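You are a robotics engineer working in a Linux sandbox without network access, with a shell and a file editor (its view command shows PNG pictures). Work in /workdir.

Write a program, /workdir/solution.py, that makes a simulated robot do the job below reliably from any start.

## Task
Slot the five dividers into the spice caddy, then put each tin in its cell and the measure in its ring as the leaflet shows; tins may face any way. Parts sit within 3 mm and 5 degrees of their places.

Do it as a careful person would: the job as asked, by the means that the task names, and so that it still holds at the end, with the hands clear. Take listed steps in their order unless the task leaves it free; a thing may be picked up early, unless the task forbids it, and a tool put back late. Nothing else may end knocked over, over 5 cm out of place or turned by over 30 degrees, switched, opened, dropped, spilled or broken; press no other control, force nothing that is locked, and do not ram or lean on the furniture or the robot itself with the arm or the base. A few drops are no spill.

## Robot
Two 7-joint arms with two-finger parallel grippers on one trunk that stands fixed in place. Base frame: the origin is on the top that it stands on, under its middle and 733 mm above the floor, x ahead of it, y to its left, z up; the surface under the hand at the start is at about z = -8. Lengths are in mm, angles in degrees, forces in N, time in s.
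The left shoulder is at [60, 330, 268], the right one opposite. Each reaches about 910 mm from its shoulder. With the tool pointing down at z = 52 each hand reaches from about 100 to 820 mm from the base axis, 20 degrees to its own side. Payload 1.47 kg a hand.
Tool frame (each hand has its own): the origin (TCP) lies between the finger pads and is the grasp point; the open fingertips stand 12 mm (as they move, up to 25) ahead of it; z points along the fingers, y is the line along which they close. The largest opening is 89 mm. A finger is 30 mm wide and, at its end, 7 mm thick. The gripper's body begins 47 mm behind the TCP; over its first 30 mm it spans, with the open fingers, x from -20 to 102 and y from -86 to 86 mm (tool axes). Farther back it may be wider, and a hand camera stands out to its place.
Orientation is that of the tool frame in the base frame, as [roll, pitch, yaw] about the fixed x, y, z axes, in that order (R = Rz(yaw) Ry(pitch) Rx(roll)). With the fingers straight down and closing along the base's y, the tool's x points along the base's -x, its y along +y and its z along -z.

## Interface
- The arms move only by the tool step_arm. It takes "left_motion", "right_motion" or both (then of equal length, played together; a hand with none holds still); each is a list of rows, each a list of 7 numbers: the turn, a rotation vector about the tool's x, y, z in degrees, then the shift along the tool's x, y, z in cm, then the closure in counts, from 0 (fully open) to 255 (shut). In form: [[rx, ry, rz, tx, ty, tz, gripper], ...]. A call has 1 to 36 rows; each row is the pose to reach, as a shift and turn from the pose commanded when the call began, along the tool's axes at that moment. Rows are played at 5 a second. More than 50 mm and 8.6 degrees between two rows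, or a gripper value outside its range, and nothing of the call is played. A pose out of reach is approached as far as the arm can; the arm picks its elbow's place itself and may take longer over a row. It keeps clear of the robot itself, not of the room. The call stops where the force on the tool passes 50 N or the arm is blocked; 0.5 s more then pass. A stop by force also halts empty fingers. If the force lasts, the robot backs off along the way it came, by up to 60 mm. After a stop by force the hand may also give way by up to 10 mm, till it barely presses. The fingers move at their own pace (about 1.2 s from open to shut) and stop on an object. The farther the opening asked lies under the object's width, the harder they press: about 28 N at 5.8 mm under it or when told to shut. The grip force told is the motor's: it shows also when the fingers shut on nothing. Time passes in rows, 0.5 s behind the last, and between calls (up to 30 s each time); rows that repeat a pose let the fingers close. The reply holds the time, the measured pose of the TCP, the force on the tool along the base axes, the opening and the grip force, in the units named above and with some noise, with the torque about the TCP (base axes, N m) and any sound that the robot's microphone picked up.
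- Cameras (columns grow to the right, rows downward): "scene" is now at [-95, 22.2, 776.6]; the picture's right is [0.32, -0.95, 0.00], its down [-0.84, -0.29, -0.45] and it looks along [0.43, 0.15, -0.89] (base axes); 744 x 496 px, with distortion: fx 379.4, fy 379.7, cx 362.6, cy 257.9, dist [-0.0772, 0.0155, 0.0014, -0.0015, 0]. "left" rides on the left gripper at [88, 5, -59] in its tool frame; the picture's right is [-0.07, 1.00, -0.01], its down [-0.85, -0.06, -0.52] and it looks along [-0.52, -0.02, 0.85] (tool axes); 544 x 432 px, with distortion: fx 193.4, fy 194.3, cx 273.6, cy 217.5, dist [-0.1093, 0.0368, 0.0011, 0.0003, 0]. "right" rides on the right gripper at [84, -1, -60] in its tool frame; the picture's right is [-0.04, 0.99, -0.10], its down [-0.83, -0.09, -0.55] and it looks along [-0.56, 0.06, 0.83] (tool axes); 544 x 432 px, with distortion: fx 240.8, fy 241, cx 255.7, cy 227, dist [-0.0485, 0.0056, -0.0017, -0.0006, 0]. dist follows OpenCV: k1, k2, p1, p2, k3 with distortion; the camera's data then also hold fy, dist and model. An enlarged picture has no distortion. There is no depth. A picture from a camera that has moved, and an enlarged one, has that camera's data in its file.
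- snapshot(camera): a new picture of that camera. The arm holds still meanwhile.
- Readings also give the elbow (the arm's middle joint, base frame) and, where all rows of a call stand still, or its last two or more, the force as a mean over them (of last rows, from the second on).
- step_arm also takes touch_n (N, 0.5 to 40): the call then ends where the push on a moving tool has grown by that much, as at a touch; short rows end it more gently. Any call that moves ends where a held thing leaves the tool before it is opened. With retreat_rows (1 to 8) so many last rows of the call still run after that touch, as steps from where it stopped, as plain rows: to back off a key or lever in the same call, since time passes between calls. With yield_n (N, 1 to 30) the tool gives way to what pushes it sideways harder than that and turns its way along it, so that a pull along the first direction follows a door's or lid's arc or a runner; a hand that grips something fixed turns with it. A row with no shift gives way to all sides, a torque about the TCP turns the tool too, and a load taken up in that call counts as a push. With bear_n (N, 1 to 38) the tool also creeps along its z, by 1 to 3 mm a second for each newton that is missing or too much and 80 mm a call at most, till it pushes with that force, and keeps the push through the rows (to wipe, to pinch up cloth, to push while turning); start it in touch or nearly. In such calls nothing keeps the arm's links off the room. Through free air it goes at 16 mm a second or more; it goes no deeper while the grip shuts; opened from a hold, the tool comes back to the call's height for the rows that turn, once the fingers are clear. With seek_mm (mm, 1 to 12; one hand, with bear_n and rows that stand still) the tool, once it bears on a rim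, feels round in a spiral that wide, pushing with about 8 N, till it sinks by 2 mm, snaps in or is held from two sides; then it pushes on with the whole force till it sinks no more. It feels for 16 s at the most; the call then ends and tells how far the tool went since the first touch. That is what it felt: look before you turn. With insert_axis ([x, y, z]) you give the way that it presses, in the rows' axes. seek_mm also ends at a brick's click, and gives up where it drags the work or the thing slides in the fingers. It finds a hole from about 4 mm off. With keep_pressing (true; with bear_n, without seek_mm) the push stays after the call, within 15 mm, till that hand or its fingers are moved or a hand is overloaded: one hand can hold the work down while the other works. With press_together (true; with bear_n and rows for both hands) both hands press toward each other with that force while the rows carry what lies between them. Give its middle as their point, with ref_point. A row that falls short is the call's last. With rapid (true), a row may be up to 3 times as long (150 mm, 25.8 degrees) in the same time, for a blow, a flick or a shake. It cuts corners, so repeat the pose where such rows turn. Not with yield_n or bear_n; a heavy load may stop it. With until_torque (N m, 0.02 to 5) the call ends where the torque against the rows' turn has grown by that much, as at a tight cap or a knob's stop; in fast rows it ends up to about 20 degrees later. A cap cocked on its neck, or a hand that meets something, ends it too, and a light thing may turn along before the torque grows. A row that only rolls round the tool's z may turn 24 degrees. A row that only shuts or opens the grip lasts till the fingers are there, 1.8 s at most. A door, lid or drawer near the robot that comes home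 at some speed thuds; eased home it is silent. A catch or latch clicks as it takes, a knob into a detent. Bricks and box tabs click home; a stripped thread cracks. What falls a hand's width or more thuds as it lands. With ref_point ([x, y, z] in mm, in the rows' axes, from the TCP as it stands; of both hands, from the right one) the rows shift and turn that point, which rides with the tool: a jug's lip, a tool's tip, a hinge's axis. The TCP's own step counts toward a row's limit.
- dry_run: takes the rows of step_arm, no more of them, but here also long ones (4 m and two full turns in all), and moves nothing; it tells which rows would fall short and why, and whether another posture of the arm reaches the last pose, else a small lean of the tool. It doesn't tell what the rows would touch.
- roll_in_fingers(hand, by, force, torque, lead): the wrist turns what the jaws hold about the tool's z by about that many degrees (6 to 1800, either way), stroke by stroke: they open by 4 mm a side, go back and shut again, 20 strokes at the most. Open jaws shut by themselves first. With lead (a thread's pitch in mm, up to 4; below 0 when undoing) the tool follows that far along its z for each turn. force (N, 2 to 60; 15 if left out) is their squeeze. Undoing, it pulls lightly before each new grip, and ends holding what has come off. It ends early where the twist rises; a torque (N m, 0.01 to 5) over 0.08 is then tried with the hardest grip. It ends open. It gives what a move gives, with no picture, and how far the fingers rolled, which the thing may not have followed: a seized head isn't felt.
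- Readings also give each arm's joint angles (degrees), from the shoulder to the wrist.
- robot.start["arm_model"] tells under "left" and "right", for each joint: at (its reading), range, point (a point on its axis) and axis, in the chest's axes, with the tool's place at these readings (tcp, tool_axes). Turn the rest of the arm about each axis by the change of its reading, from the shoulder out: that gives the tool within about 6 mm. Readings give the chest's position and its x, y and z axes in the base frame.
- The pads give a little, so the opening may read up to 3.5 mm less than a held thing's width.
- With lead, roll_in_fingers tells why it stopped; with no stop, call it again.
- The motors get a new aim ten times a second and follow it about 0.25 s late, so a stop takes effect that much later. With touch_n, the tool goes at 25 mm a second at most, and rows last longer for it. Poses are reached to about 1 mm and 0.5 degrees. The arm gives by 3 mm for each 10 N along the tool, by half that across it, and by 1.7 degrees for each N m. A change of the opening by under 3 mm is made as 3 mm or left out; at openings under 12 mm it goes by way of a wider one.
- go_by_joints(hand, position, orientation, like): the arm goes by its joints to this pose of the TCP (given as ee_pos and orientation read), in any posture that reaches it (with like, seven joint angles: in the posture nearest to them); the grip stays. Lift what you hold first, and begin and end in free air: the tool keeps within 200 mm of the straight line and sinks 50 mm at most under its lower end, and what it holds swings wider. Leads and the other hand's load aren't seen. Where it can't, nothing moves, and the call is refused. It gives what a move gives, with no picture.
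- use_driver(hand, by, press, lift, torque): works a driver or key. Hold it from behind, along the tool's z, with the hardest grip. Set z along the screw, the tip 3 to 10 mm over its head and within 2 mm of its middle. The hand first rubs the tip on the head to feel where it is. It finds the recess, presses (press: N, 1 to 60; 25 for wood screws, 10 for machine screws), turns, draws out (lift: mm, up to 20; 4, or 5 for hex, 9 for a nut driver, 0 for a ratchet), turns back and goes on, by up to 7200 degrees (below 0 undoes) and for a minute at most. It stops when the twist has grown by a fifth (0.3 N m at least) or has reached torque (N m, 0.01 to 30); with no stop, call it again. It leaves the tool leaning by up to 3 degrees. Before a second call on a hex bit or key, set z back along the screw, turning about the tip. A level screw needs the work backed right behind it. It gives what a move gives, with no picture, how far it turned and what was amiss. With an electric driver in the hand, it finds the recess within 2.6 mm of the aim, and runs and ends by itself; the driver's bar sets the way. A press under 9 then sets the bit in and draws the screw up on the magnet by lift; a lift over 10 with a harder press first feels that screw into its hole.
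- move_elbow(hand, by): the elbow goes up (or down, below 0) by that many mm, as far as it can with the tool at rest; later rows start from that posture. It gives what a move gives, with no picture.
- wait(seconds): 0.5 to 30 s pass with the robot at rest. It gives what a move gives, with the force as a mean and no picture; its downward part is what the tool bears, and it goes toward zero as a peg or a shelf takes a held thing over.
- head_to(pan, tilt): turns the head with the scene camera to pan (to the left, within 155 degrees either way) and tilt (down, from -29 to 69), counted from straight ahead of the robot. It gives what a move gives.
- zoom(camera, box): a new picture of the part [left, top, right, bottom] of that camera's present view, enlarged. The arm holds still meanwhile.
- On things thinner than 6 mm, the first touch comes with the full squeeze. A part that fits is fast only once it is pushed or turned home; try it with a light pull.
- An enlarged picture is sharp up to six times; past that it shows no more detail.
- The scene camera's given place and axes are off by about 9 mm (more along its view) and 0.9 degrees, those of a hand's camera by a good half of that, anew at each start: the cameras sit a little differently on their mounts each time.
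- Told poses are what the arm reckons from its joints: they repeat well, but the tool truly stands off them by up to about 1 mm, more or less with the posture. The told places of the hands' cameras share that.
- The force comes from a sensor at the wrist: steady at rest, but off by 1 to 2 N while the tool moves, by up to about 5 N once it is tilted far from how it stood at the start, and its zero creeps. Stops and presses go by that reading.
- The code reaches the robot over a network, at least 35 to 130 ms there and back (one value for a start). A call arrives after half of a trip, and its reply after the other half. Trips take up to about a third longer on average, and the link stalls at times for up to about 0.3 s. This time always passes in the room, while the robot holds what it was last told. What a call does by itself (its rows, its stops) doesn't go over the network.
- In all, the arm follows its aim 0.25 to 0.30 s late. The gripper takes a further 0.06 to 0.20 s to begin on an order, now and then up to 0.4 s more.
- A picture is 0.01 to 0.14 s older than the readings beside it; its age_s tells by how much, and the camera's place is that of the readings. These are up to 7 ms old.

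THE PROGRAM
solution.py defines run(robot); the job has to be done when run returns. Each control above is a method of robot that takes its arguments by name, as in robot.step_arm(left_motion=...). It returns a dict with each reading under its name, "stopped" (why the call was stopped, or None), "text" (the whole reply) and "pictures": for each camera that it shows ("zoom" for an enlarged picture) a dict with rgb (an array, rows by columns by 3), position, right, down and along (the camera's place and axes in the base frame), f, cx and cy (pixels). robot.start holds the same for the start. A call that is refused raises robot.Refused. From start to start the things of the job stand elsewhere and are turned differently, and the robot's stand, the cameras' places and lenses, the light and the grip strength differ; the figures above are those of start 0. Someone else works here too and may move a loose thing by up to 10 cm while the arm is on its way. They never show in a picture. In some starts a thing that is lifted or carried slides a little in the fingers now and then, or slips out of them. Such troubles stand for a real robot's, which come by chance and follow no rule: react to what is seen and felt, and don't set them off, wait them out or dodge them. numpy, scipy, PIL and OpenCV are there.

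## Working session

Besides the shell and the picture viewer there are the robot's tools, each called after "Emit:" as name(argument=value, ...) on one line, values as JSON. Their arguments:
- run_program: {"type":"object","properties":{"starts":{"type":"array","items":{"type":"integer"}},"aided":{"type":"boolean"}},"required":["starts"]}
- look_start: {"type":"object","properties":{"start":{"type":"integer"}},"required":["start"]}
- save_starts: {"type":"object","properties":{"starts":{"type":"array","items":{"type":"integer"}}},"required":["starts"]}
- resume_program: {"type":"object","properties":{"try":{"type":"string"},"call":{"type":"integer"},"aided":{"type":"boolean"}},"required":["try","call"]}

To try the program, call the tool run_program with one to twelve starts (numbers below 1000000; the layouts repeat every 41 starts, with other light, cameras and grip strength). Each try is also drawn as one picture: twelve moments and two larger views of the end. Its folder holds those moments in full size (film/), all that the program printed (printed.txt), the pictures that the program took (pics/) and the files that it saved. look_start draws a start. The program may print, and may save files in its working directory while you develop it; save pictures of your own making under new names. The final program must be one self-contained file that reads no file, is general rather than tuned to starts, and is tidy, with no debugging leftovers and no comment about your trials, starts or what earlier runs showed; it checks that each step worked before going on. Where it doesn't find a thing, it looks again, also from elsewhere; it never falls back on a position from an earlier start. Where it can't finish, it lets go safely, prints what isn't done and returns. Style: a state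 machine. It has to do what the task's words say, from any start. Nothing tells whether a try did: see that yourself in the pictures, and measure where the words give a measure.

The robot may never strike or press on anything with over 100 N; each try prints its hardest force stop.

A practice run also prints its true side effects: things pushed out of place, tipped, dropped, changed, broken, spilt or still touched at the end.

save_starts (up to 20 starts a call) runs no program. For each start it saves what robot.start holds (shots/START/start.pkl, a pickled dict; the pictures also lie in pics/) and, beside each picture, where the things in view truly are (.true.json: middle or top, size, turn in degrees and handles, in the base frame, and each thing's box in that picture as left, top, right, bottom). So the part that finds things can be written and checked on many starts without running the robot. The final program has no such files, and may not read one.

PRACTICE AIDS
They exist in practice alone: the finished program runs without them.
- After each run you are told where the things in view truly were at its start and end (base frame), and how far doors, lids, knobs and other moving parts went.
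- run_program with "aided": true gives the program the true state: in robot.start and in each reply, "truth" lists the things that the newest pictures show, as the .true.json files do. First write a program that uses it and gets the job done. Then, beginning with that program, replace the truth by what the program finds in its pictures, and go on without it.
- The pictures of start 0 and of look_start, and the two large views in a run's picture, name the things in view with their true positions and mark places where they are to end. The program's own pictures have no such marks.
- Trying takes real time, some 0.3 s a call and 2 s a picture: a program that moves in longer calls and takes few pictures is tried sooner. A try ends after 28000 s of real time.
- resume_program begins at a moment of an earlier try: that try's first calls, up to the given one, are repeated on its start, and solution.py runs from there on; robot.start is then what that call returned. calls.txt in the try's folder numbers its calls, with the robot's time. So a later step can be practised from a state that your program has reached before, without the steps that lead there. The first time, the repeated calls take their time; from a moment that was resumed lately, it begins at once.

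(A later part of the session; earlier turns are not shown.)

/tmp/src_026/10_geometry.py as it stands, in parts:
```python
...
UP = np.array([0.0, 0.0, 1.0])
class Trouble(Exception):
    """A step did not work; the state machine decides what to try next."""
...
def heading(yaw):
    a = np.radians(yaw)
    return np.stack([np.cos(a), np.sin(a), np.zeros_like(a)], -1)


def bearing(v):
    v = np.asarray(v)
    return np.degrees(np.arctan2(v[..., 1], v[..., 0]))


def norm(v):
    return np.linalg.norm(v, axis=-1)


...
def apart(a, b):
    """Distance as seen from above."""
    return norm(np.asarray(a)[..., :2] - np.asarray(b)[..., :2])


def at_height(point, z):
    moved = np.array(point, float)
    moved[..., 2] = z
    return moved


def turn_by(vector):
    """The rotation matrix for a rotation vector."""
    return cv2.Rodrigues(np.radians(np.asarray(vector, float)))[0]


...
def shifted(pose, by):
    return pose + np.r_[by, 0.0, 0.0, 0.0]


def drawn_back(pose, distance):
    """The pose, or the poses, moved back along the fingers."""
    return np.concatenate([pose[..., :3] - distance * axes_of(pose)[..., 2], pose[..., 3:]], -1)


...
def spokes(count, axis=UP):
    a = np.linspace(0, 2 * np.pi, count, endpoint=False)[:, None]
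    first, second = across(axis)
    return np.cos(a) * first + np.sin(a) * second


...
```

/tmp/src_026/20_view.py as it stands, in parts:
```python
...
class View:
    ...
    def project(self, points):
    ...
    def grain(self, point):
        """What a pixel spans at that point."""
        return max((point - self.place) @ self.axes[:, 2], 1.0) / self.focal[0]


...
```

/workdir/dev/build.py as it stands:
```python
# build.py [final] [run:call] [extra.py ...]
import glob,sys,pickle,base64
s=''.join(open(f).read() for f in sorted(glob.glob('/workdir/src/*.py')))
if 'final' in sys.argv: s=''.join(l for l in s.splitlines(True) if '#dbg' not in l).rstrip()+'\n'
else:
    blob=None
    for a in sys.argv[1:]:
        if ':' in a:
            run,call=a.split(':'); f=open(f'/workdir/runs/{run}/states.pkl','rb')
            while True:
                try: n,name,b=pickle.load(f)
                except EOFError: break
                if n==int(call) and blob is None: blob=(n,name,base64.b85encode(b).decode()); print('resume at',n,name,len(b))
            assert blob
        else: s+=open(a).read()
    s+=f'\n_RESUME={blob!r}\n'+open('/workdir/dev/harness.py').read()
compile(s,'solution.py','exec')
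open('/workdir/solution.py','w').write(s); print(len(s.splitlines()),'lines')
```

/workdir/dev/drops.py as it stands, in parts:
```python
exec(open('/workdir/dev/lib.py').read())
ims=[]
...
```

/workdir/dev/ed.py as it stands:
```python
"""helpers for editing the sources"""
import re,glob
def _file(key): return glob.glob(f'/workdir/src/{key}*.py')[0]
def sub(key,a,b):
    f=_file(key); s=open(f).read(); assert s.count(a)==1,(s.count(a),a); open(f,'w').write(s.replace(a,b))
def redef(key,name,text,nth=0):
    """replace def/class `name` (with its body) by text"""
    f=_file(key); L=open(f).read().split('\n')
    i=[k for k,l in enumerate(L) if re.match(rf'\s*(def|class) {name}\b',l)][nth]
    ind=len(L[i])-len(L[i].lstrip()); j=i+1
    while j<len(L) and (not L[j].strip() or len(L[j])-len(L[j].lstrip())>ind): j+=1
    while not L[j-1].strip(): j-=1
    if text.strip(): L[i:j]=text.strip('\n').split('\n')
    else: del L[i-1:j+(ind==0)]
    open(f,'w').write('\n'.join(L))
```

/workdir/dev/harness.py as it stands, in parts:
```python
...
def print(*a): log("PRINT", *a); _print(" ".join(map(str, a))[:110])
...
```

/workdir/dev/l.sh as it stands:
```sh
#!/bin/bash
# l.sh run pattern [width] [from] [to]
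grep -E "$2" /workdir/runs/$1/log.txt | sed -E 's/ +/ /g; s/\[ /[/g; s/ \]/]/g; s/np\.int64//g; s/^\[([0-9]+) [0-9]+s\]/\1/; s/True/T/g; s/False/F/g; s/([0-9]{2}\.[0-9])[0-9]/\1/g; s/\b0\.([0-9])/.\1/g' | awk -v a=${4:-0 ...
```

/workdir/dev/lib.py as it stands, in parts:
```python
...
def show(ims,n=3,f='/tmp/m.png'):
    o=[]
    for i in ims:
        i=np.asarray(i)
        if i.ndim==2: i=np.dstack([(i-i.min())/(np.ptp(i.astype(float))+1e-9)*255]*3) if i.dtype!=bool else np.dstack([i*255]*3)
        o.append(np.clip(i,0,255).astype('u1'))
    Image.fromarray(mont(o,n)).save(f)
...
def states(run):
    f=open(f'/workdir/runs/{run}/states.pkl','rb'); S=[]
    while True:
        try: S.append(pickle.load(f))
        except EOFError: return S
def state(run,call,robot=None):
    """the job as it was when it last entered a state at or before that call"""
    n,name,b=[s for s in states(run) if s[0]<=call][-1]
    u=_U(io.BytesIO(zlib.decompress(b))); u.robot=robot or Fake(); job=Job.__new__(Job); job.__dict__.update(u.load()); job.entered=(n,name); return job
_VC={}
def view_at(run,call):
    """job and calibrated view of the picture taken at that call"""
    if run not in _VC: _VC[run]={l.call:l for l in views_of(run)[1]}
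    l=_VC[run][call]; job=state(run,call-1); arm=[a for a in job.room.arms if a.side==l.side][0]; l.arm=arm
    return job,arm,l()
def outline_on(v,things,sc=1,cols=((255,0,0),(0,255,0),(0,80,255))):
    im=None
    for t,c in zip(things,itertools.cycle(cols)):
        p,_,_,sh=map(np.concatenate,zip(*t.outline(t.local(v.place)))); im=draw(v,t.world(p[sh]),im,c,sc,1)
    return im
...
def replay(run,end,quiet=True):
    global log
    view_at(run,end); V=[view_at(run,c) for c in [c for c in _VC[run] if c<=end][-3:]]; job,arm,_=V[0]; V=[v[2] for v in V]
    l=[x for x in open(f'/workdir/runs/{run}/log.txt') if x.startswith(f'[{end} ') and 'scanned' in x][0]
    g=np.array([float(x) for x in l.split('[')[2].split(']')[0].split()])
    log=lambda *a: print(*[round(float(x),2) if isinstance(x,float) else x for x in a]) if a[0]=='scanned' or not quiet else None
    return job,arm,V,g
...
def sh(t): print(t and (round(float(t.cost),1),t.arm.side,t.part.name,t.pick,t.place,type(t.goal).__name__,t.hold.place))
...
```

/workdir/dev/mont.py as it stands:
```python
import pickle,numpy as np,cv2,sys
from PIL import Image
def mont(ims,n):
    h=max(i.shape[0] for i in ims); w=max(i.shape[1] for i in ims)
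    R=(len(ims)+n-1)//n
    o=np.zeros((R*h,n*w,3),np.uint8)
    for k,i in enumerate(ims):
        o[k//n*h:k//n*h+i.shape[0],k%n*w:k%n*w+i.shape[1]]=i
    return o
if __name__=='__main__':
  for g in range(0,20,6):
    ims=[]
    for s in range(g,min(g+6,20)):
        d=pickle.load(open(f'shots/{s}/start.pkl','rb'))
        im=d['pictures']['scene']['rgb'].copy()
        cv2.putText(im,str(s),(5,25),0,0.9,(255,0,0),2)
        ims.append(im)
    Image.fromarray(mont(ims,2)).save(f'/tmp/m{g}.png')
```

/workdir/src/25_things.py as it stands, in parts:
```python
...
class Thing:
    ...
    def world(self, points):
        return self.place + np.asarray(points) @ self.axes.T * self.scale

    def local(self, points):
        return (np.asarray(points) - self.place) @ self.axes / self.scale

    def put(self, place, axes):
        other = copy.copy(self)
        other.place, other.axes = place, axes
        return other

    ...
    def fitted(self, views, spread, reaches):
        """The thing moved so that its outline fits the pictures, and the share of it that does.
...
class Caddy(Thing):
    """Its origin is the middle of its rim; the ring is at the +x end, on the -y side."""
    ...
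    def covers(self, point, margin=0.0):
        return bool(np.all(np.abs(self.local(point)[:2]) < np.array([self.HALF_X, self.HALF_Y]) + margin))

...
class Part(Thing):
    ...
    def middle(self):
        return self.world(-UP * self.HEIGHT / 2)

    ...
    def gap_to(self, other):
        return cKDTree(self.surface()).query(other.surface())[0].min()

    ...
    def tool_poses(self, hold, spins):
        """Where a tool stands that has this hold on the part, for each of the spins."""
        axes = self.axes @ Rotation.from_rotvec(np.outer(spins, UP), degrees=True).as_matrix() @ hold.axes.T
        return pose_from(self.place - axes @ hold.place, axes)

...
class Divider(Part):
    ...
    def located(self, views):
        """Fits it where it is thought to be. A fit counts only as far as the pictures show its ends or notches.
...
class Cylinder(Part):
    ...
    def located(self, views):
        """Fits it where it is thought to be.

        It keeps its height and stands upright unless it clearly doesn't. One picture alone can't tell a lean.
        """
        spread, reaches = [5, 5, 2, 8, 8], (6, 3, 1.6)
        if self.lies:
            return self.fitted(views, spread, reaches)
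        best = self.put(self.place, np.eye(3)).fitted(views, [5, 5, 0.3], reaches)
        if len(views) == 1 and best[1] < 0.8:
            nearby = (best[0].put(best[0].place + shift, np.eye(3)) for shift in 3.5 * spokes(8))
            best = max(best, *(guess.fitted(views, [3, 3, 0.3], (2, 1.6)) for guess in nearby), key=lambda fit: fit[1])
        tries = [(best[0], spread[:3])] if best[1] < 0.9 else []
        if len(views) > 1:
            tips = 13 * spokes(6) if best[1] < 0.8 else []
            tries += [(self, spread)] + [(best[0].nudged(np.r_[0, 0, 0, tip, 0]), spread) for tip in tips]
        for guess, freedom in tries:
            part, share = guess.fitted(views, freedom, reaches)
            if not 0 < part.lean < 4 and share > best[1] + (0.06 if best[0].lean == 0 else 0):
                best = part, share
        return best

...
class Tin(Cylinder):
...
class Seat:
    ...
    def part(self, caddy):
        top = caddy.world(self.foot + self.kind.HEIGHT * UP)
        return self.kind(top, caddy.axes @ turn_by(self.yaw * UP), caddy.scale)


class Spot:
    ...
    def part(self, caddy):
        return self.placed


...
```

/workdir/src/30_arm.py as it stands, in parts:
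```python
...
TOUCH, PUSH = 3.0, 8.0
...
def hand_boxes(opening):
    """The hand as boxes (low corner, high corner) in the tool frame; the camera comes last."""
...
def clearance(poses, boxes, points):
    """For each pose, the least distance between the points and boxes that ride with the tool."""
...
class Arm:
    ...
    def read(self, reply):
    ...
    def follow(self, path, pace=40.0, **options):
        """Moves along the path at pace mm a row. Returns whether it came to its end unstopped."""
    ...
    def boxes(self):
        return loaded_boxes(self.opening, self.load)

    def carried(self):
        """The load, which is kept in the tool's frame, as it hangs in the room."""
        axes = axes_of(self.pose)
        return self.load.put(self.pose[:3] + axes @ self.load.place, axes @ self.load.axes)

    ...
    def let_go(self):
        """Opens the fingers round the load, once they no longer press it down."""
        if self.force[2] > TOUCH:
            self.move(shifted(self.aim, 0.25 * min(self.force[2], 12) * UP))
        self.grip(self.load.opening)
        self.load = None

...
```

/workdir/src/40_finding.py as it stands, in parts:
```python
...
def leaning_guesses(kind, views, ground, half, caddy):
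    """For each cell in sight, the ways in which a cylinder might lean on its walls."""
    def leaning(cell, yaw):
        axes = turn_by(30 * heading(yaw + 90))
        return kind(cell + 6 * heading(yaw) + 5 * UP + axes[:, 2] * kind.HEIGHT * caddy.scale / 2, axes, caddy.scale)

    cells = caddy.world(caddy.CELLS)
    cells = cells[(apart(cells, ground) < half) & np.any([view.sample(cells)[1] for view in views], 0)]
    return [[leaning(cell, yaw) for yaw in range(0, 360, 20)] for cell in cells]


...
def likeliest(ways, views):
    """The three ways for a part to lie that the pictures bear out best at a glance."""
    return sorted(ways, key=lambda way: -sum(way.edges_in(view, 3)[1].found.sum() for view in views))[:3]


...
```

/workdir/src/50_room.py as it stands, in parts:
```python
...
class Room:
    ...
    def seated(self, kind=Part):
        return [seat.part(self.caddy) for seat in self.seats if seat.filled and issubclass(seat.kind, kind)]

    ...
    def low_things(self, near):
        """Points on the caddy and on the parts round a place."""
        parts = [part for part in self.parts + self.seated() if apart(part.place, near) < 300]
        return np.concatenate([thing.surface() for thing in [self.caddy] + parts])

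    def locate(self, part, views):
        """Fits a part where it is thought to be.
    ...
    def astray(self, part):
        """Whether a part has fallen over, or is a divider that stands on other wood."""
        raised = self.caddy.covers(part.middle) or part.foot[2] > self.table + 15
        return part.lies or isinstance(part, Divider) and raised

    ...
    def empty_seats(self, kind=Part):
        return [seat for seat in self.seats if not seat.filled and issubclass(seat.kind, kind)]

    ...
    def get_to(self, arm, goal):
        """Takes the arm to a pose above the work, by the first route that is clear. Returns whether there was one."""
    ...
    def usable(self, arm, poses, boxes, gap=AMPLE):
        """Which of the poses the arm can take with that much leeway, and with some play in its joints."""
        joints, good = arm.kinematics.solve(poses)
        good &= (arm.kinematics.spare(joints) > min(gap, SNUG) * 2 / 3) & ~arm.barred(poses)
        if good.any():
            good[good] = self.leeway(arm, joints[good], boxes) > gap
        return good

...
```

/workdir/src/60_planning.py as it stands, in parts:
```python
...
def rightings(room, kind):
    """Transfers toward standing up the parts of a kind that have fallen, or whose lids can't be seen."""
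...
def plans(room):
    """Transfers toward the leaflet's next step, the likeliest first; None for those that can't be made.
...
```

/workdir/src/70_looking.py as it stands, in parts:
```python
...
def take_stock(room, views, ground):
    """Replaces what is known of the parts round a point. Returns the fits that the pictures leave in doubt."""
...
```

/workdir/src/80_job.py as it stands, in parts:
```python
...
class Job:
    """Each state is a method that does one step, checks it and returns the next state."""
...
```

View /tmp/m.png

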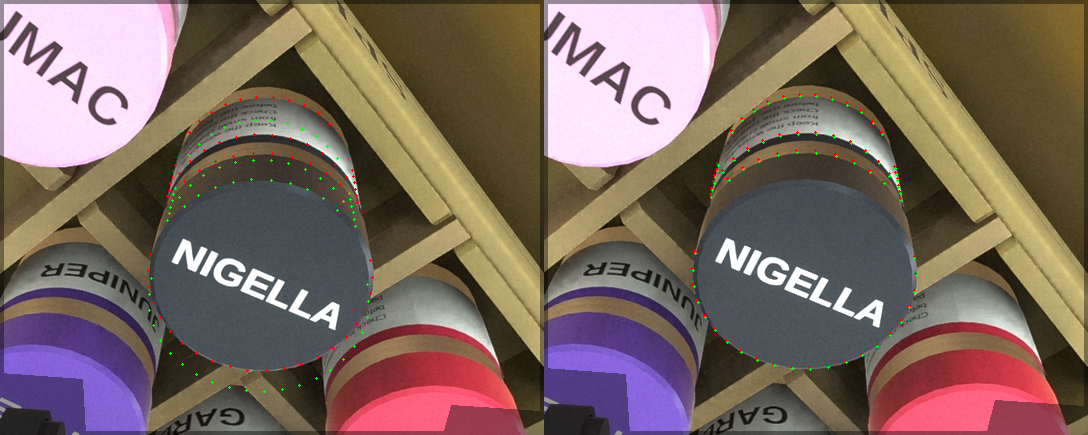

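```bash
cd /workdir && cat > /tmp/a.py <<'E'
exec(open('/workdir/dev/lib.py').read())
run='034_start58'; ims=[]
def crop(v,things,p,r=70):
    sc=max(1,int(200/(r/v.grain(p))))
    im=outline_on(v,things,sc); c=((v.project(p)+.5)*sc).astype(int); im=np.pad(im,((200,200),(200,200),(0,0))); return im[c[1]+40:c[1]+360,c[0]+40:c[0]+360]
for end in (841,927,989,1188):
    if end==1188: job=state(run,1187); V=[view_at(run,c)[2] for c in (1185,1188)]; g=job.room.caddy.place
    else: job,arm,V,g=replay(run,end,False)
    room=job.room
    W=[w for w in leaning_guesses(Tin,V,g,370,room.caddy) if apart(w[0].middle,[614,-70,0])<20][0]
    F=[room.locate(w,V) for w in W]
    print([(round(bearing(w.axes[:,2])),round(bearing(p.axes[:,2])),round(p.lean),round(float(s),2)) for w,(p,s) in zip(W,F)])
    print([round(bearing(w.axes[:,2])) for w in likeliest(W,V)])
    p,s=max(F,key=lambda f:f[1]); print(p.middle,p.lean,s)
    ims+=[crop(v,[p],p.middle) for v in V]
show(ims,6)
E
python3 /tmp/a.py
```

```text
[(0, 0, 0, 0.44), (20, -152, 14, 0.48), (40, 0, 0, 0.39), (60, 0, 0, 0.43), (80, 0, 0, 0.41), (100, 0, 0, 0.56), (120, 117, 9, 0.49), (140, -135, 9, 0.52), (160, 0, 0, 0.47), (180, 0, 0, 0.45), (-160, 113, 16, 0.44), (-140, 105, 26, 0.43), (-120, -14, 30, 0.42), (-100, 0, 0, 0.34), (-80, -173, 13, 0.47), (-60, 0, 0, 0.48), (-40, 55, 15, 0.69), (-20, 0, 0, 0.56)]
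[-40, 160, -80]
[ 619.45  -79.85 -145.89] 15.050476150861403 0.6933333333333334
[(0, 0, 0, 0.39), (20, 34, 25, 0.39), (40, -142, 28, 0.36), (60, -23, 28, 0.41), (80, 0, 0, 0.41), (100, 7, 6, 0.45), (120, 0, 0, 0.46), (140, -10, 14, 0.48), (160, 0, 0, 0.43), (180, -110, 8, 0.44), (-160, 0, 0, 0.41), (-140, 0, 0, 0.41), (-120, 0, 0, 0.49), (-100, 0, 0, 0.45), (-80, 0, 0, 0.4), (-60, 179, 18, 0.66), (-40, -179, 19, 0.65), (-20, 176, 18, 0.68)]
[-40, 120, 140]
[ 628.49  -78.01 -144.28] 17.616967047200262 0.6805555555555556
[(0, 0, 0, 0.41), (20, 81, 26, 0.45), (40, 129, 12, 0.44), (60, 0, 0, 0.39), (80, 0, 0, 0.42), (100, 25, 6, 0.55), (120, 0, 0, 0.45), (140, -88, 15, 0.48), (160, 0, 0, 0.44), (180, -61, 15, 0.47), (-160, 0, 0, 0.52), (-140, 0, 0, 0.41), (-120, 131, 13, 0.4), (-100, 0, 0, 0.42), (-80, 148, 22, 0.43), (-60, -87, 13, 0.48), (-40, 0, 0, 0.7), (-20, 0, 0, 0.65)]
[180, 160, -40]
[ 623.65  -76.04 -142.07] 0.0 0.6984126984126984
[(0, 0, 0, 0.4), (20, 0, 0, 0.37), (40, 0, 0, 0.4), (60, -171, 22, 0.44), (80, -112, 12, 0.49), (100, 0, 0, 0.38), (120, 128, 38, 0.43), (140, -41, 22, 0.44), (160, 7, 23, 0.54), (180, -143, 21, 0.49), (-160, -6, 11, 0.55), (-140, -83, 12, 0.6), (-120, 0, 0, 0.43), (-100, 0, 0, 0.4), (-80, 0, 0, 0.45), (-60, -145, 17, 0.66), (-40, -163, 12, 0.64), (-20, -164, 11, 0.59)]
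[0, -20, 20]
[ 626.63  -73.8  -142.81] 16.953066162125353 0.6607142857142857
```

View /tmp/m.png

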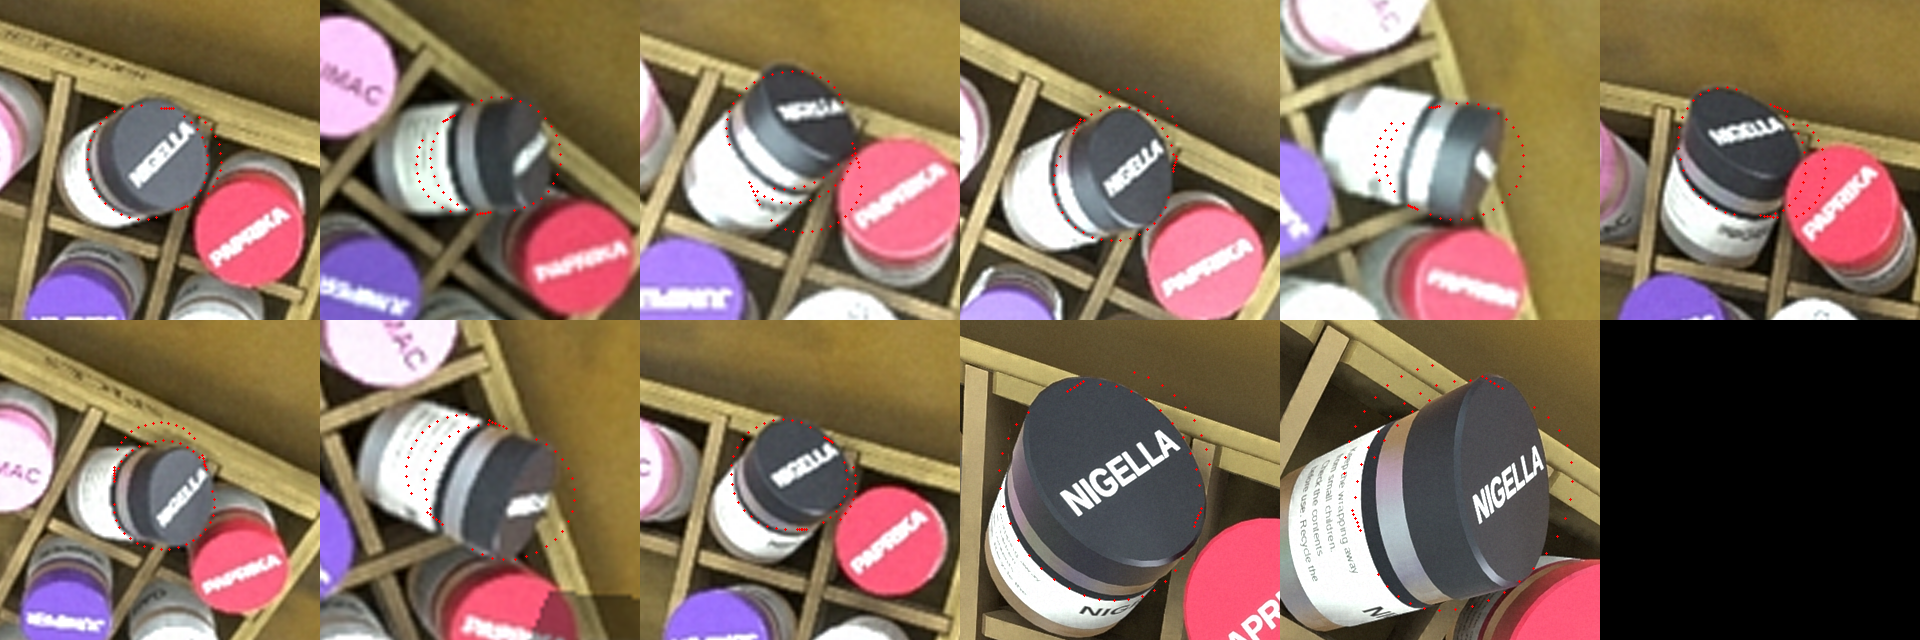

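```bash
cd /workdir && cat > /tmp/a.py <<'E'
exec(open('/workdir/dev/lib.py').read())
run='034_start58'; ims=[]
def crop(v,things,p,r=70):
    sc=max(1,int(200/(r/v.grain(p))))
    im=outline_on(v,things,sc); c=((v.project(p)+.5)*sc).astype(int); im=np.pad(im,((200,200),(200,200),(0,0))); return im[c[1]+40:c[1]+360,c[0]+40:c[0]+360]
for end in (841,927):
    job,arm,V,g=replay(run,end,False); room=job.room; k=room.caddy.scale; F=[]
    for lean in (35,45,55):
        for yaw in (-55,-40,-25):
            ax=turn_by(lean*heading(yaw+90)); t=Tin(np.array([614,-70,-139])+ax[:,2]*28*k,ax,k); t.hidden_below=room.caddy.place[2]+6
            p,s=t.fitted(V,[5,5,5,8,8],(6,3,1.6)); F.append((p,s))
    print([round(float(s),2) for p,s in F]); p,s=max(F,key=lambda f:f[1]); print(p.middle,p.lean,bearing(room.caddy.axes.T@p.axes[:,2]),room.caddy.local(p.middle),room.caddy.local(p.foot))
    ims+=[crop(v,[p],p.middle) for v in V]
show(ims,6)
E
python3 /tmp/a.py
```

```text
[0.5, 0.49, 0.46, 0.53, 0.82, 0.83, 0.82, 0.81, 0.81]
[ 614.32  -69.83 -137.4 ] 49.22749617697685 -130.25130433737894 [-34.96 -66.87   6.41] [-34.96 -66.87 -28.72]
[0.45, 0.48, 0.39, 0.46, 0.87, 0.85, 0.85, 0.86, 0.86]
[ 614.01  -70.27 -137.61] 49.499495131476195 -129.69129592874748 [-34.79 -66.66   5.88] [-34.79 -66.66 -29.2 ]
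```

View /tmp/m.png

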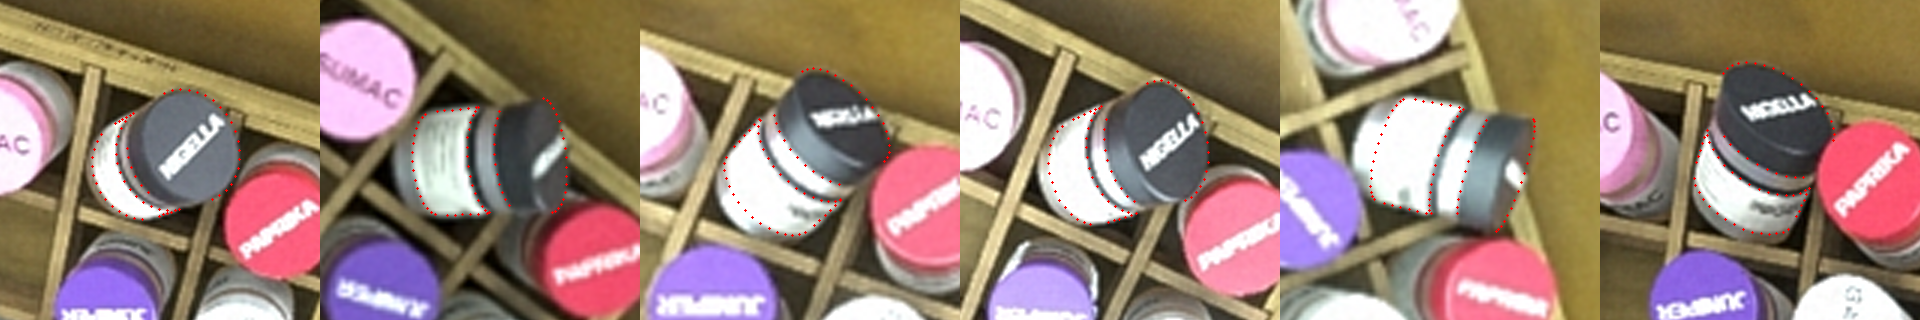

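```bash
cd /workdir && cat > /tmp/e.py <<'E'
exec(open('/workdir/dev/ed.py').read())
sub('40','turn_by(30 * heading(yaw + 90))','turn_by(50 * heading(yaw + 90))')
sub('40','cell + 6 * heading(yaw) + 5 * UP','cell + 8 * heading(yaw) + 6 * UP')
sub('40','''for yaw in range(0, 360, 20)] for cell in cells]''','''for yaw in caddy.yaw + np.arange(0, 360, 15)] for cell in cells]''')
sub('25','''            nearby = (best[0].put(best[0].place + shift, np.eye(3)) for shift in 3.5 * spokes(8))
            best = max(best, *(guess.fitted(views, [3, 3, 0.3], (2, 1.6)) for guess in nearby), key=lambda fit: fit[1])
''','''            nearby = (best[0].put(best[0].place + shift, np.eye(3)) for shift in 3.5 * spokes(8))
            rival = max((guess.fitted(views, [3, 3, 0.3], (2, 1.6)) for guess in nearby), key=lambda fit: fit[1])
            best = rival if rival[1] > best[1] + 0.2 else best
''')
E
python3 /tmp/e.py; cat > /tmp/a.py <<'E'
exec(open('/workdir/dev/lib.py').read())
run='034_start58'
for end in (841,927,989):
    job,arm,V,g=replay(run,end,False); t=time.time(); d=take_stock(job.room,V,g); print(time.time()-t,[(p.middle,round(p.lean)) for p in job.room.parts])
t=time.time(); sh(next(filter(None,plans(job.room)),None)); print(time.time()-t)
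E
python3 /tmp/a.py; head -3 runs/034_start58/calls.txt; grep -n "recover" runs/034_start58/log.txt | head -3;  python3 dev/build.py 034_start58:826
```

```text
   found tin [ 614.4   -69.84 -137.39] 49.06 0.86 True
scanned [ 608.2   -66.1  -179.89] 3 [0, 0, 1, 0]
5.13825798034668 [(array([ 741.51, -263.46, -148.64]), 0)]
   found tin [ 614.17  -70.19 -137.7 ] 49.3 0.87 True
scanned [ 541.1 -100.4 -179.6] 3 [0, 0, 1, 0]
5.492079973220825 [(array([ 741.61, -263.7 , -148.79]), 0)]
   found tin [ 614.6   -70.05 -137.6 ] 48.45 0.9 True
scanned [ 636.83  -29.08 -179.6 ] 3 [0, 0, 1, 0]
5.320699691772461 [(array([ 741.47, -263.32, -148.72]), 0)]
None
0.0021936893463134766
1 2.2 s step_arm
2 6.3 s go_by_joints
3 8.6 s step_arm
54:[799 1106s] recover 
69:[826 1147s] recover 
87:[911 1280s] recover 
resume at 826 recover 109611
2483 lines
```

Emit:
resume_program(try="034_start58", call=826)

```text
start 58: the program ran to its end; ended at 1297 s after 123 calls; force stops 0; side effects: none; picture: runs/035_start58/film.png
truly, at the start (base frame, mm): bamboo spice caddy middle [545.0, -24.0, -162.0], turned 95.0 degrees; long caddy divider middle [644.0, -464.0, -163.0], turned 4.0 degrees; long caddy divider middle [637.0, -416.0, -163.0], turned 9.0 degrees; short caddy divider middle [638.0, -372.0, -163.0], turned 9.0 degrees; short caddy divider middle [653.0, -329.0, -163.0], turned 0.0 degrees; short caddy divider middle [631.0, -292.0, -163.0], turned 4.0 degrees; caraway tin middle [503.0, 388.0, -150.0], turned 157.0 degrees; cayenne tin middle [428.0, 391.0, -150.0], turned 76.0 degrees; cinnamon tin middle [629.0, 307.0, -150.0], turned -77.0 degrees; fennel tin middle [796.0, 238.0, -154.0], turned -135.0 degrees; garlic tin middle [669.0, 393.0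, -150.0], turned -146.0 degrees; juniper tin middle [437.0, 284.0, -150.0], turned 35.0 degrees; nigella tin middle [583.0, 237.0, -150.0], turned -19.0 degrees; oregano tin middle [491.0, 304.0, -150.0], turned 176.0 degrees; paprika tin middle [525.0, 232.0, -150.0], turned -13.0 degrees; poppy tin middle [457.0, 232.0, -150.0], turned -27.0 degrees
truly, at the end (base frame, mm): bamboo spice caddy middle [546.0, -23.0, -162.0], turned 95.0 degrees; long caddy divider middle [576.0, -39.0, -157.0], turned 94.0 degrees; long caddy divider middle [519.0, -44.0, -157.0], turned 95.0 degrees; short caddy divider middle [553.0, -99.0, -157.0], turned 5.0 degrees; short caddy divider middle [543.0, 16.0, -157.0], turned 5.0 degrees; short caddy divider middle [548.0, -42.0, -157.0], turned 5.0 degrees; caraway tin middle [498.0, -133.0, -144.0], turned 98.0 degrees; cayenne tin middle [492.0, -76.0, -144.0], turned 13.0 degrees; cinnamon tin middle [488.0, -18.0, -144.0], turned -125.0 degrees; fennel tin middle [483.0, 39.0, -144.0], turned 177.0 degrees; garlic tin middle [555.0, -128.0, -144.0], turned -179.0 degrees; juniper tin middle [549.0, -71.0, -144.0], turned 114.0 degrees; nigella tin middle [546.0, -13.0, -144.0], turned -59.0 degrees; oregano tin middle [541.0, 44.0, -144.0], turned 143.0 degrees; paprika tin middle [613.0, -124.0, -144.0], turned -31.0 degrees; poppy tin middle [607.0, -65.0, -144.0], turned 39.0 degrees
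The caddy is complete.
```

```bash
cd /workdir && dev/l.sh 035_start58 "PLAN|TROUBLE|CHECK|PRINT|stopped|lid |SOUND|close|scanned|second" 150 | head -70
```

```text
837 stopped right stopped in row 9 (right hand): the force on the tool changed by as much as was asked; the commanded pose now lies on the row's line,
839 PLAN tin tin 3 of row 2 right 1.79 T [456.3 231.5 -116.3 52.5 0. -0.] [545.3 -12.6 -109.8 49.6 0. -0.]
842 close [-.76 -1.44 -.17] .0 .94
866 CHECK tin 3 of row 2 [.16 -1.34 -.02] .0 .89 [-.29 .02 0.]
866 PLAN tin tin 2 of row 3 right 1.81 T [741.8 -263.5 -115.4 7.5 0. -0.] [606.4 -65.4 -110.2 49.6 0. -0.]
870 close [-1.3 -.17 -.37] .0 .8
894 CHECK tin 2 of row 3 [.48 -.12 .12] .0 1.0 [.24 -.4 0.]
899 CHECK tin 1 of row 1 [-.96 -1.14 .24] .0 1.0 [.45 -.27 0.]
903 CHECK tin 2 of row 1 [-.65 .07 .12] .0 1.0 [.45 -.27 0.]
907 CHECK tin 3 of row 1 [-.16 -.46 0.] .0 .94 [.45 -.27 0.]
911 CHECK tin 4 of row 1 [-.34 .06 .05] .0 1.0 [.45 -.27 0.]
915 CHECK tin 1 of row 2 [-.41 -.64 .13] .0 1.0 [.45 -.27 0.]
919 CHECK tin 2 of row 2 [-.69 .44 .05] .0 1.0 [.45 -.27 0.]
923 CHECK tin 3 of row 2 [.18 -1.16 -.02] .0 .92 [.45 -.27 0.]
927 CHECK tin 4 of row 2 [-.35 -.58 -.05] .0 1.0 [.45 -.27 0.]
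931 CHECK tin 1 of row 3 [-.98 -.84 .17] .0 1.0 [.45 -.27 0.]
935 CHECK tin 2 of row 3 [.45 -.05 .09] .0 1.0 [.45 -.27 0.]
939 CHECK tin 3 of row 3 [-.1 -.25 .12] .0 1.0 [.45 -.27 0.]
943 CHECK tin 4 of row 3 [-.68 -.33 .05] .0 1.0 [.45 -.27 0.]
947 CHECK measure [.11 -.22 .09] .0 .98 [.45 -.27 0.]
949 PRINT The caddy is complete.
```

```bash
cd /workdir && cat dev/drop.py; cat > /tmp/a.py <<'E'
exec(open('/workdir/dev/lib.py').read())
log=lambda *a:None
rng=np.random.default_rng(0)
for run in ('033_start58','033_start87','033_start55'):
  ch=[n for n,name,_ in states(run) if name=='choose']
  for n in (ch[7],ch[11],ch[15]):
    job=state(run,n); room=job.room; tr=next(filter(None,plans(room))); room.parts.remove(tr.part); room.lifted.append(tr.part)
    cell=tr.goal.part(room.caddy).place; cell[2]=room.caddy.place[2]; o=[]
    for yaw in room.caddy.yaw+np.arange(0,360,45):
        axes=turn_by(50*heading(yaw+90)); t=Tin(cell+8*heading(yaw)+6*UP+axes[:,2]*28*room.caddy.scale,axes,room.caddy.scale)
        if min(t.gap_to(s) for s in room.seated(Tin))<1.5 and round(yaw-room.caddy.yaw)%90==0: continue
        room.parts.append(t); p=next(filter(None,rightings(room,Tin)),None); room.parts.remove(t); o.append(p and round(float(p.cost)))
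    print(run,tr.goal.name,o,flush=True)
E
python3 /tmp/a.py
```

```text
_carry, _choose, _places = Job.carry, Job.choose, places_to_search
PATIENCE = 4
def places_to_search(room): return itertools.islice(_places(room), 2)
def carry(self):
    t, room = self.transfer, self.room
    n = len(room.empty_seats())
    if not t.part.lies and getattr(self, "just", None) != n and n in (17, 14, 12, 10, 8, 6, 4, 2, 1):
        self.just = n; arm = t.arm
        rng = np.random.default_rng(int(abs(t.pick[0]) * 100)); phase = rng.choice(4)
        over = hover(room, t.place, arm.boxes())
        if phase == 0: arm.move(shifted(t.pick, rng.uniform(25, 80) * UP))
        elif phase == 1: room.travel(arm, over)
        else: room.travel(arm, shifted(arm.aim + (arm.unwound(over) - arm.aim) * rng.uniform(0.3, 0.95), 20 * UP))
        log("DROP", phase, t.part.name, arm.pose)
        arm.grip(t.hold.opening + 2); arm.grip(0)
        raise Trouble("dropped for practice")
    return _carry(self)
Job.carry = carry
033_start58 tin 3 of row 1 [16, 16, 21, 54, 16, None, 20, 15]
033_start58 tin 3 of row 2 [18, 59, 20, None, 20, 67, 19, 14]
Still running in the background as job /tmp/bash_jobs.1000/457c9a170154 (pid 12267).
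```

```bash
cd /workdir; cat /tmp/bash_jobs.1000/457c9a170154/stdout | tail -8; cat /tmp/bash_jobs.1000/457c9a170154/rc; nproc; ps aux --sort=-%cpu | head -4 | cut -c1-150
```

```text
        arm.grip(t.hold.opening + 2); arm.grip(0)
        raise Trouble("dropped for practice")
    return _carry(self)
Job.carry = carry
033_start58 tin 3 of row 1 [16, 16, 21, 54, 16, None, 20, 15]
033_start58 tin 3 of row 2 [18, 59, 20, None, 20, 67, 19, 14]
033_start58 tin 2 of row 3 [19, 61, 20, None, 22, 52, 20, 15]
033_start87 tin 2 of row 1 [16, 63, 17, 18, 17, 13, 16, 90]
2
USER       PID %CPU %MEM    VSZ   RSS TTY      STAT START   TIME COMMAND
root         1  0.3  0.3  66332 14200 ?        S<Ll Jan04   3:27 /process_api --firecracker-init --addr 0.0.0.0:2024 --max-ws-buffer-size 32768 --bloccat: /tmp/bash_jobs.1000/457c9a170154/rc: No such file or directory
```

```bash
cd /workdir && kill -- -$(cat /tmp/bash_jobs.1000/457c9a170154/pid); cat > dev/lean.py <<'E'
_lower, _choose = Job.lower, Job.choose
PATIENCE = 3
_places = places_to_search
def places_to_search(room): return itertools.islice(_places(room), 1)
def lower(self):
    t, room = self.transfer, self.room
    n = len(room.empty_seats())
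    if t.final and getattr(self, "just", None) != n and n in (12, 10, 8, 7):
        self.just = n; arm = t.arm
        for turn in np.random.default_rng(n).permutation([45, 135, 225, 315]):
            yaw = room.caddy.yaw + turn
            cell = at_height(t.goal.part(room.caddy).place, room.caddy.place[2]); R = turn_by(46 * heading(yaw + 90))
            held = arm.carried(); tin = held.put(cell + 7 * heading(yaw) + 9 * UP + R[:, 2] * 28 * held.scale, R @ held.axes)
            pose = tin.tool_poses(arm.load, [0])[0]
            if room.usable(arm, [pose], arm.boxes(), 6)[0] and clearance([pose], hand_boxes(60), room.low_things(cell))[0] > 0 and room.get_to(arm, shifted(pose, 110 * UP)):
                arm.follow([pose], 5, touch_n=PUSH); arm.let_go(); log("LEAN", turn, arm.pose - pose)
                arm.follow([drawn_back(arm.aim, 40)], 10)
                raise Trouble("leant for practice")
    return _lower(self)
Job.lower = lower
def choose(self): return _choose(self) if len(self.room.empty_seats()) > 6 else self.finish
Job.choose = choose
E
dev/l.sh 033_start55 "PLAN" 60 | sed -n 6,8p
```

```text
334 PLAN tin tin 1 of row 1 right .78 T [571.3 159.9 -107.9 
360 PLAN tin tin 2 of row 1 right .81 T [435.9 73.7 -107.5 6
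388 PLAN tin tin 3 of row 1 left 3.31 T [641.9 206.7 -107.4 
```

```bash
cd /workdir && python3 dev/build.py dev/lean.py 033_start55:360
```

```text
resume at 360 identify 109461
2505 lines
```

Emit:
resume_program(try="033_start55", call=360)

```text
start 55: the program ran to its end; ended at 1126 s after 419 calls; force stops 0; side effects: none; picture: runs/036_start55/film.png
truly, at the start (base frame, mm): bamboo spice caddy middle [570.0, -163.0, -156.0], turned 154.0 degrees; long caddy divider middle [491.0, -606.0, -157.0], turned 11.0 degrees; long caddy divider middle [482.0, -560.0, -157.0], turned 22.0 degrees; short caddy divider middle [473.0, -515.0, -157.0], turned 11.0 degrees; short caddy divider middle [481.0, -489.0, -157.0], turned 11.0 degrees; short caddy divider middle [447.0, -429.0, -157.0], turned 23.0 degrees; caraway tin middle [572.0, 160.0, -143.0], turned 155.0 degrees; cayenne tin middle [436.0, 74.0, -143.0], turned 88.0 degrees; cinnamon tin middle [645.0, 205.0, -143.0], turned 152.0 degrees; fennel tin middle [416.0, 139.0, -143.0], turned -125.0 degrees; garlic tin middle [504.0, 115.0, -143.0], turned 48.0 degrees; juniper tin middle [506.0, 202.0, -143.0], turned 4.0 degrees; nigella tin middle [762.0, 204.0, -147.0], turned 58.0 degrees; oregano tin middle [437.0, 204.0, -143.0], turned -124.0 degrees; paprika tin middle [573.0, 244.0, -143.0], turned -156.0 degrees; poppy tin middle [539.0, 36.0, -143.0], turned -6.0 degrees
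truly, at the end (base frame, mm): bamboo spice caddy middle [571.0, -163.0, -156.0], turned 154.0 degrees; long caddy divider middle [602.0, -144.0, -151.0], turned -26.0 degrees; long caddy divider middle [575.0, -199.0, -151.0], turned -25.0 degrees; short caddy divider middle [589.0, -171.0, -151.0], turned 64.0 degrees; short caddy divider middle [533.0, -145.0, -151.0], turned 65.0 degrees; short caddy divider middle [644.0, -198.0, -151.0], turned 64.0 degrees; caraway tin middle [646.0, -266.0, -137.0], turned 114.0 degrees; cayenne tin middle [591.0, -240.0, -137.0], turned 13.0 degrees; cinnamon tin middle [535.0, -215.0, -137.0], turned 119.0 degrees; fennel tin middle [479.0, -187.0, -137.0], turned -95.0 degrees; garlic tin middle [672.0, -211.0, -137.0], turned 30.0 degrees; juniper tin middle [617.0, -185.0, -137.0], turned -14.0 degrees; nigella tin middle [562.0, -159.0, -137.0], turned -4.0 degrees; oregano tin middle [437.0, 204.0, -143.0], turned -124.0 degrees; paprika tin middle [573.0, 244.0, -143.0], turned -156.0 degrees; poppy tin middle [539.0, 36.0, -143.0], turned -6.0 degrees
Not done: tin 4 of row 2, tin 1 of row 3, tin 2 of row 3, tin 3 of row 3, tin 4 of row 3, measure
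```

```bash
cd /workdir && dev/l.sh 036_start55 "PLAN|TROUBLE|CHECK|PRINT|LEAN|lid |SOUND|scanned|second|real" 130 | head -70
```

```text
360 PLAN tin tin 2 of row 1 right .81 T [435.9 73.7 -107.5 67.5 0. -0.] [590.2 -241.2 -100.7 4.39 0. -0.]
380 LEAN 45 [.03 -.91 .44 .06 -.09 .09]
381 TROUBLE leant for practice
396 scanned [533.6 -261.2 -174.5] 3 [0, 0, 11, 1]
399 lid [584.3 -239.7 -129.9] [232.6 193.4 96.8] .83
404 lid [584.3 -239.7 -129.9] [236.8 204.5 110.5] .72
404 PLAN tin tin 2 of row 1 right 2.19 T [568.6 -247.5 -99.6 23.6 30.0 1.56] [590.9 -240.8 -100.7 4.39 0. -0.]
413 TROUBLE the tin is not where it was
428 scanned [569.3 -249.4 -174.3] 3 [0, 0, 11, 1]
431 lid [576.8 -243.1 -134.9] [234.0 201.8 105.8] .78
431 PLAN tin tin 2 of row 1 right .77 T [576.3 -243.4 -95.7 7.5 0. -0.] [590.3 -240.5 -100.5 4.38 0. -0.]
435 TROUBLE the tin is not where it was
450 scanned [576.4 -243.5 -174.7] 3 [0, 0, 11, 1]
453 lid [584.6 -240.8 -129.3] [231.2 196.4 103.3] .83
458 lid [584.6 -240.8 -129.3] [235.0 201.2 107.4] .76
463 lid [584.6 -240.8 -129.3] [233.0 203.4 110.8] .77
463 PLAN tin tin 2 of row 1 right 1.06 T [567.9 -247.2 -99.5 24.2 30.8 -1.2] [590.6 -240.4 -100.8 4.38 0. -0.]
494 CHECK tin 2 of row 1 [-.76 -.64 .04] .0 1.0 [.14 .01 0.]
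494 PLAN tin tin 3 of row 1 left 3.31 T [641.9 206.7 -107.4 -15. 12. -0.] [532.7 -212. -99.7 -48.1 12. -0.]
522 CHECK tin 3 of row 1 [-.74 .52 -.01] .0 .97 [0. 0. 0.]
522 PLAN tin tin 4 of row 1 left .9 T [415.7 139.2 -108.3 -60. 0. -0.] [478.8 -187.1 -102.0 -48.0 0. -0.]
542 LEAN 315 [.05 .06 -.02 .12 .11 -.1]
543 TROUBLE leant for practice
560 scanned [458.4 -129.7 -175.3] 3 [0, 0, 9, 1]
563 lid [474.5 -178. -129.1] [54.8 133.2 137.0] .72
569 lid [474.5 -178. -129.1] [49.8 122. 125.9] .77
569 PLAN tin spot left 12.0 F [466.7 -154.7 -103.4 -77. 46.5 2.95] [644.5 205.7 -108.1 -15. 0. -0.]
593 PLAN tin tin 4 of row 1 left .77 T [644.5 205.7 -108.1 -15. 0. -0.] [479.3 -186.9 -101.5 -48.0 0. -0.]
621 CHECK tin 4 of row 1 [.3 .07 .09] .0 1.0 [.44 -.1 0.]
621 PLAN tin tin 1 of row 2 right 1.81 T [504.9 114.8 -106.7 45. 0. -0.] [671.1 -211.2 -102.1 34.4 0. -0.]
651 CHECK tin 1 of row 2 [.12 .16 .19] .0 1.0 [.63 .09 0.]
651 PLAN tin tin 2 of row 2 right 1.24 T [505.8 202.5 -107.5 37.5 0. -0.] [616.9 -186.1 -100.7 19.4 0. -0.]
677 CHECK tin 2 of row 2 [-.29 .42 .04] .0 .97 [.53 .09 0.]
677 PLAN tin tin 3 of row 2 left 3.8 T [758.4 204.6 -109.7 -7.5 12. -0.] [560.3 -155.8 -100.1 -70.6 12. -0.]
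699 LEAN 315 [-.42 -.13 .13 .06 -.2 -.14]
700 TROUBLE leant for practice
718 scanned [537.4 -92.8 -175.2] 3 [0, 0, 6, 1]
721 lid [556.5 -148.4 -135.6] [56.8 56.5 52.6] .81
721 PLAN tin tin 3 of row 2 right 1.35 T [555.4 -149.7 -96.0 22.5 0. -0.] [560.8 -158.2 -101.3 19.4 0. -0.]
729 TROUBLE the fingers missed the tin
744 scanned [556.8 -148.8 -174.5] 3 [0, 0, 6, 1]
747 lid [562.9 -163.7 -135.9] [64.6 64.4 59.9] .83
747 PLAN tin tin 3 of row 2 left 14.8 T [560.2 -154.3 -101.3 -75. 36. -0.] [558.5 -149.1 -100.9 -70.6 36. -0.]
777 CHECK tin 3 of row 2 [-.39 -.3 -.06] .0 .83 [.32 -.19 0.]
779 PRINT Not done: tin 4 of row 2, tin 1 of row 3, tin 2 of row 3, tin 3 of row 3, tin 4 of row 3, measure
779 real 663.1 cpu 67.1
```

```bash
cd /workdir && dev/l.sh 036_start55 "close|grip" 100 | head -20; cat > /tmp/e.py <<'E'
exec(open('/workdir/dev/ed.py').read())
redef('50','locate','''
    def locate(self, part, views):
        """Fits a part where it is thought to be.

        A divider stands out against its tray, but elsewhere it is easily mistaken, so that its fit counts for less.
        A cylinder in a cell shows only above the rim, and is likely to lean if its top is far off the middle.
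        """
        part, trust = copy.copy(part), 1.0
        part.hidden_below = -np.inf
        if isinstance(part, Divider):
            part.tone, trust = (None, 0.88) if self.astray(part) else (warm_lightness, 1.0)
        elif self.caddy.covers(part.middle) and not part.lies:
            part.hidden_below = self.caddy.place[2] + 6
            off = min(at_height(part.place - self.caddy.world(Caddy.CELLS), 0), key=norm)
            if part.lean == 0 and norm(off) > 8:
                part.axes = turn_by(1.5 * np.cross(UP, off))
        part, share = part.located(views) if views else (part, 0.0)
        return part, trust * share
''')
E
python3 /tmp/e.py; cat > /tmp/a.py <<'E'
exec(open('/workdir/dev/lib.py').read())
run='036_start55'; ims=[]
def crop(v,things,p,r=70):
    sc=200/(r/v.grain(p))
    im=outline_on(v,things,sc); c=((v.project(p)+.5)*sc).astype(int); im=np.pad(im,((200,200),(200,200),(0,0))); return im[c[1]+40:c[1]+360,c[0]+40:c[0]+360]
for end in (396,428,450,718,744):
    job,arm,V,g=replay(run,end); d=take_stock(job.room,V,g); P=[p for p in job.room.parts if job.room.caddy.covers(p.middle)]; print(end,[(p.middle,round(p.lean),round(job.room.locate(p,V)[1],2)) for p in P])
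    if end in (718,): ims+=[crop(v,P,P[0].middle) for v in V]
V=[view_at(run,c) for c in _VC[run] if 404<c<=413]; job=V[0][0]; V=[v[2] for v in V]; e=job.transfer.part; p,s=job.room.locate(e,V); print(e.lean,p.lean,s,e.local(p.place))
ims+=[crop(v,[e,p],p.middle) for v in V]
show(ims,5)
E
python3 /tmp/a.py
```

```text
364 close [1.42 -.84 .37] .0 .99
367 grip 45.3 45.5 [-.08 .1 .23 -.1 0. -.2] [0. .4 1.6]
413 close [2.81 1.22 -2.06] .0 .83
435 close [2.14 -.82 -3.07] .0 .55
470 close [.32 -.07 .89] 30.8 .89
473 grip 45.0 45.5 [.01 .04 .36 .05 -.05 .13] [.1 .3 1.5]
499 close [-.93 -.07 .14] .0 .97
502 grip 45.0 45.5 [.48 .03 .04 -0. .1 0.] [-.1 -.5 .8]
526 close [.08 .2 .22] .0 1.0
529 grip 45.3 45.5 [.19 -.37 .57 0. 0. .1] [.1 .2 1.3]
576 close [-.93 1.42 -.5] 43.8 .8
579 grip 45.3 45.5 [-.18 .03 -.12 .03 .01 .06] [-.6 .1 1.1]
597 close [-.73 -.48 .13] .0 1.0
600 grip 45.3 45.5 [-.47 .06 .03 .1 .1 0.] [-.2 0. 1.]
628 close [-.24 -.86 -.24] .0 .84
631 grip 45.3 45.5 [.14 .31 -.12 -0. -.1 .1] [-.3 .3 1.]
655 close [.89 -1.09 .44] .0 .99
658 grip 44.3 45.5 [-.1 -.28 -.39 -0. .1 -.2] [-.5 -.3 .5]
684 close [-.19 -.2 -.76] .0 .93
687 grip 45.3 45.5 [.05 -0. .17 .1 .1 0.] [.1 -.2 .8]
scanned [ 533.6  -261.2  -174.59] 3 [0, 0, 11, 1]
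396 [(array([ 584.91, -239.65, -129.23]), 32, np.float64(0.92))]
scanned [ 569.3  -249.4  -174.38] 3 [0, 0, 11, 1]
428 [(array([ 584.92, -240.13, -129.  ]), 32, np.float64(0.96))]
scanned [ 576.4  -243.5  -174.74] 3 [0, 0, 11, 1]
450 [(array([ 584.69, -240.84, -129.36]), 30, np.float64(0.88))]
scanned [ 537.4   -92.8  -175.24] 3 [0, 0, 6, 1]
718 [(array([ 559.43, -157.19, -129.65]), 32, np.float64(0.81))]
scanned [ 556.8  -148.8  -174.51] 3 [0, 0, 6, 1]
744 [(array([ 563.06, -163.76, -136.  ]), 0, np.float64(0.78))]
30.089200366524327 0.0 0.828125 [ 2.81  1.22 -2.06]
```

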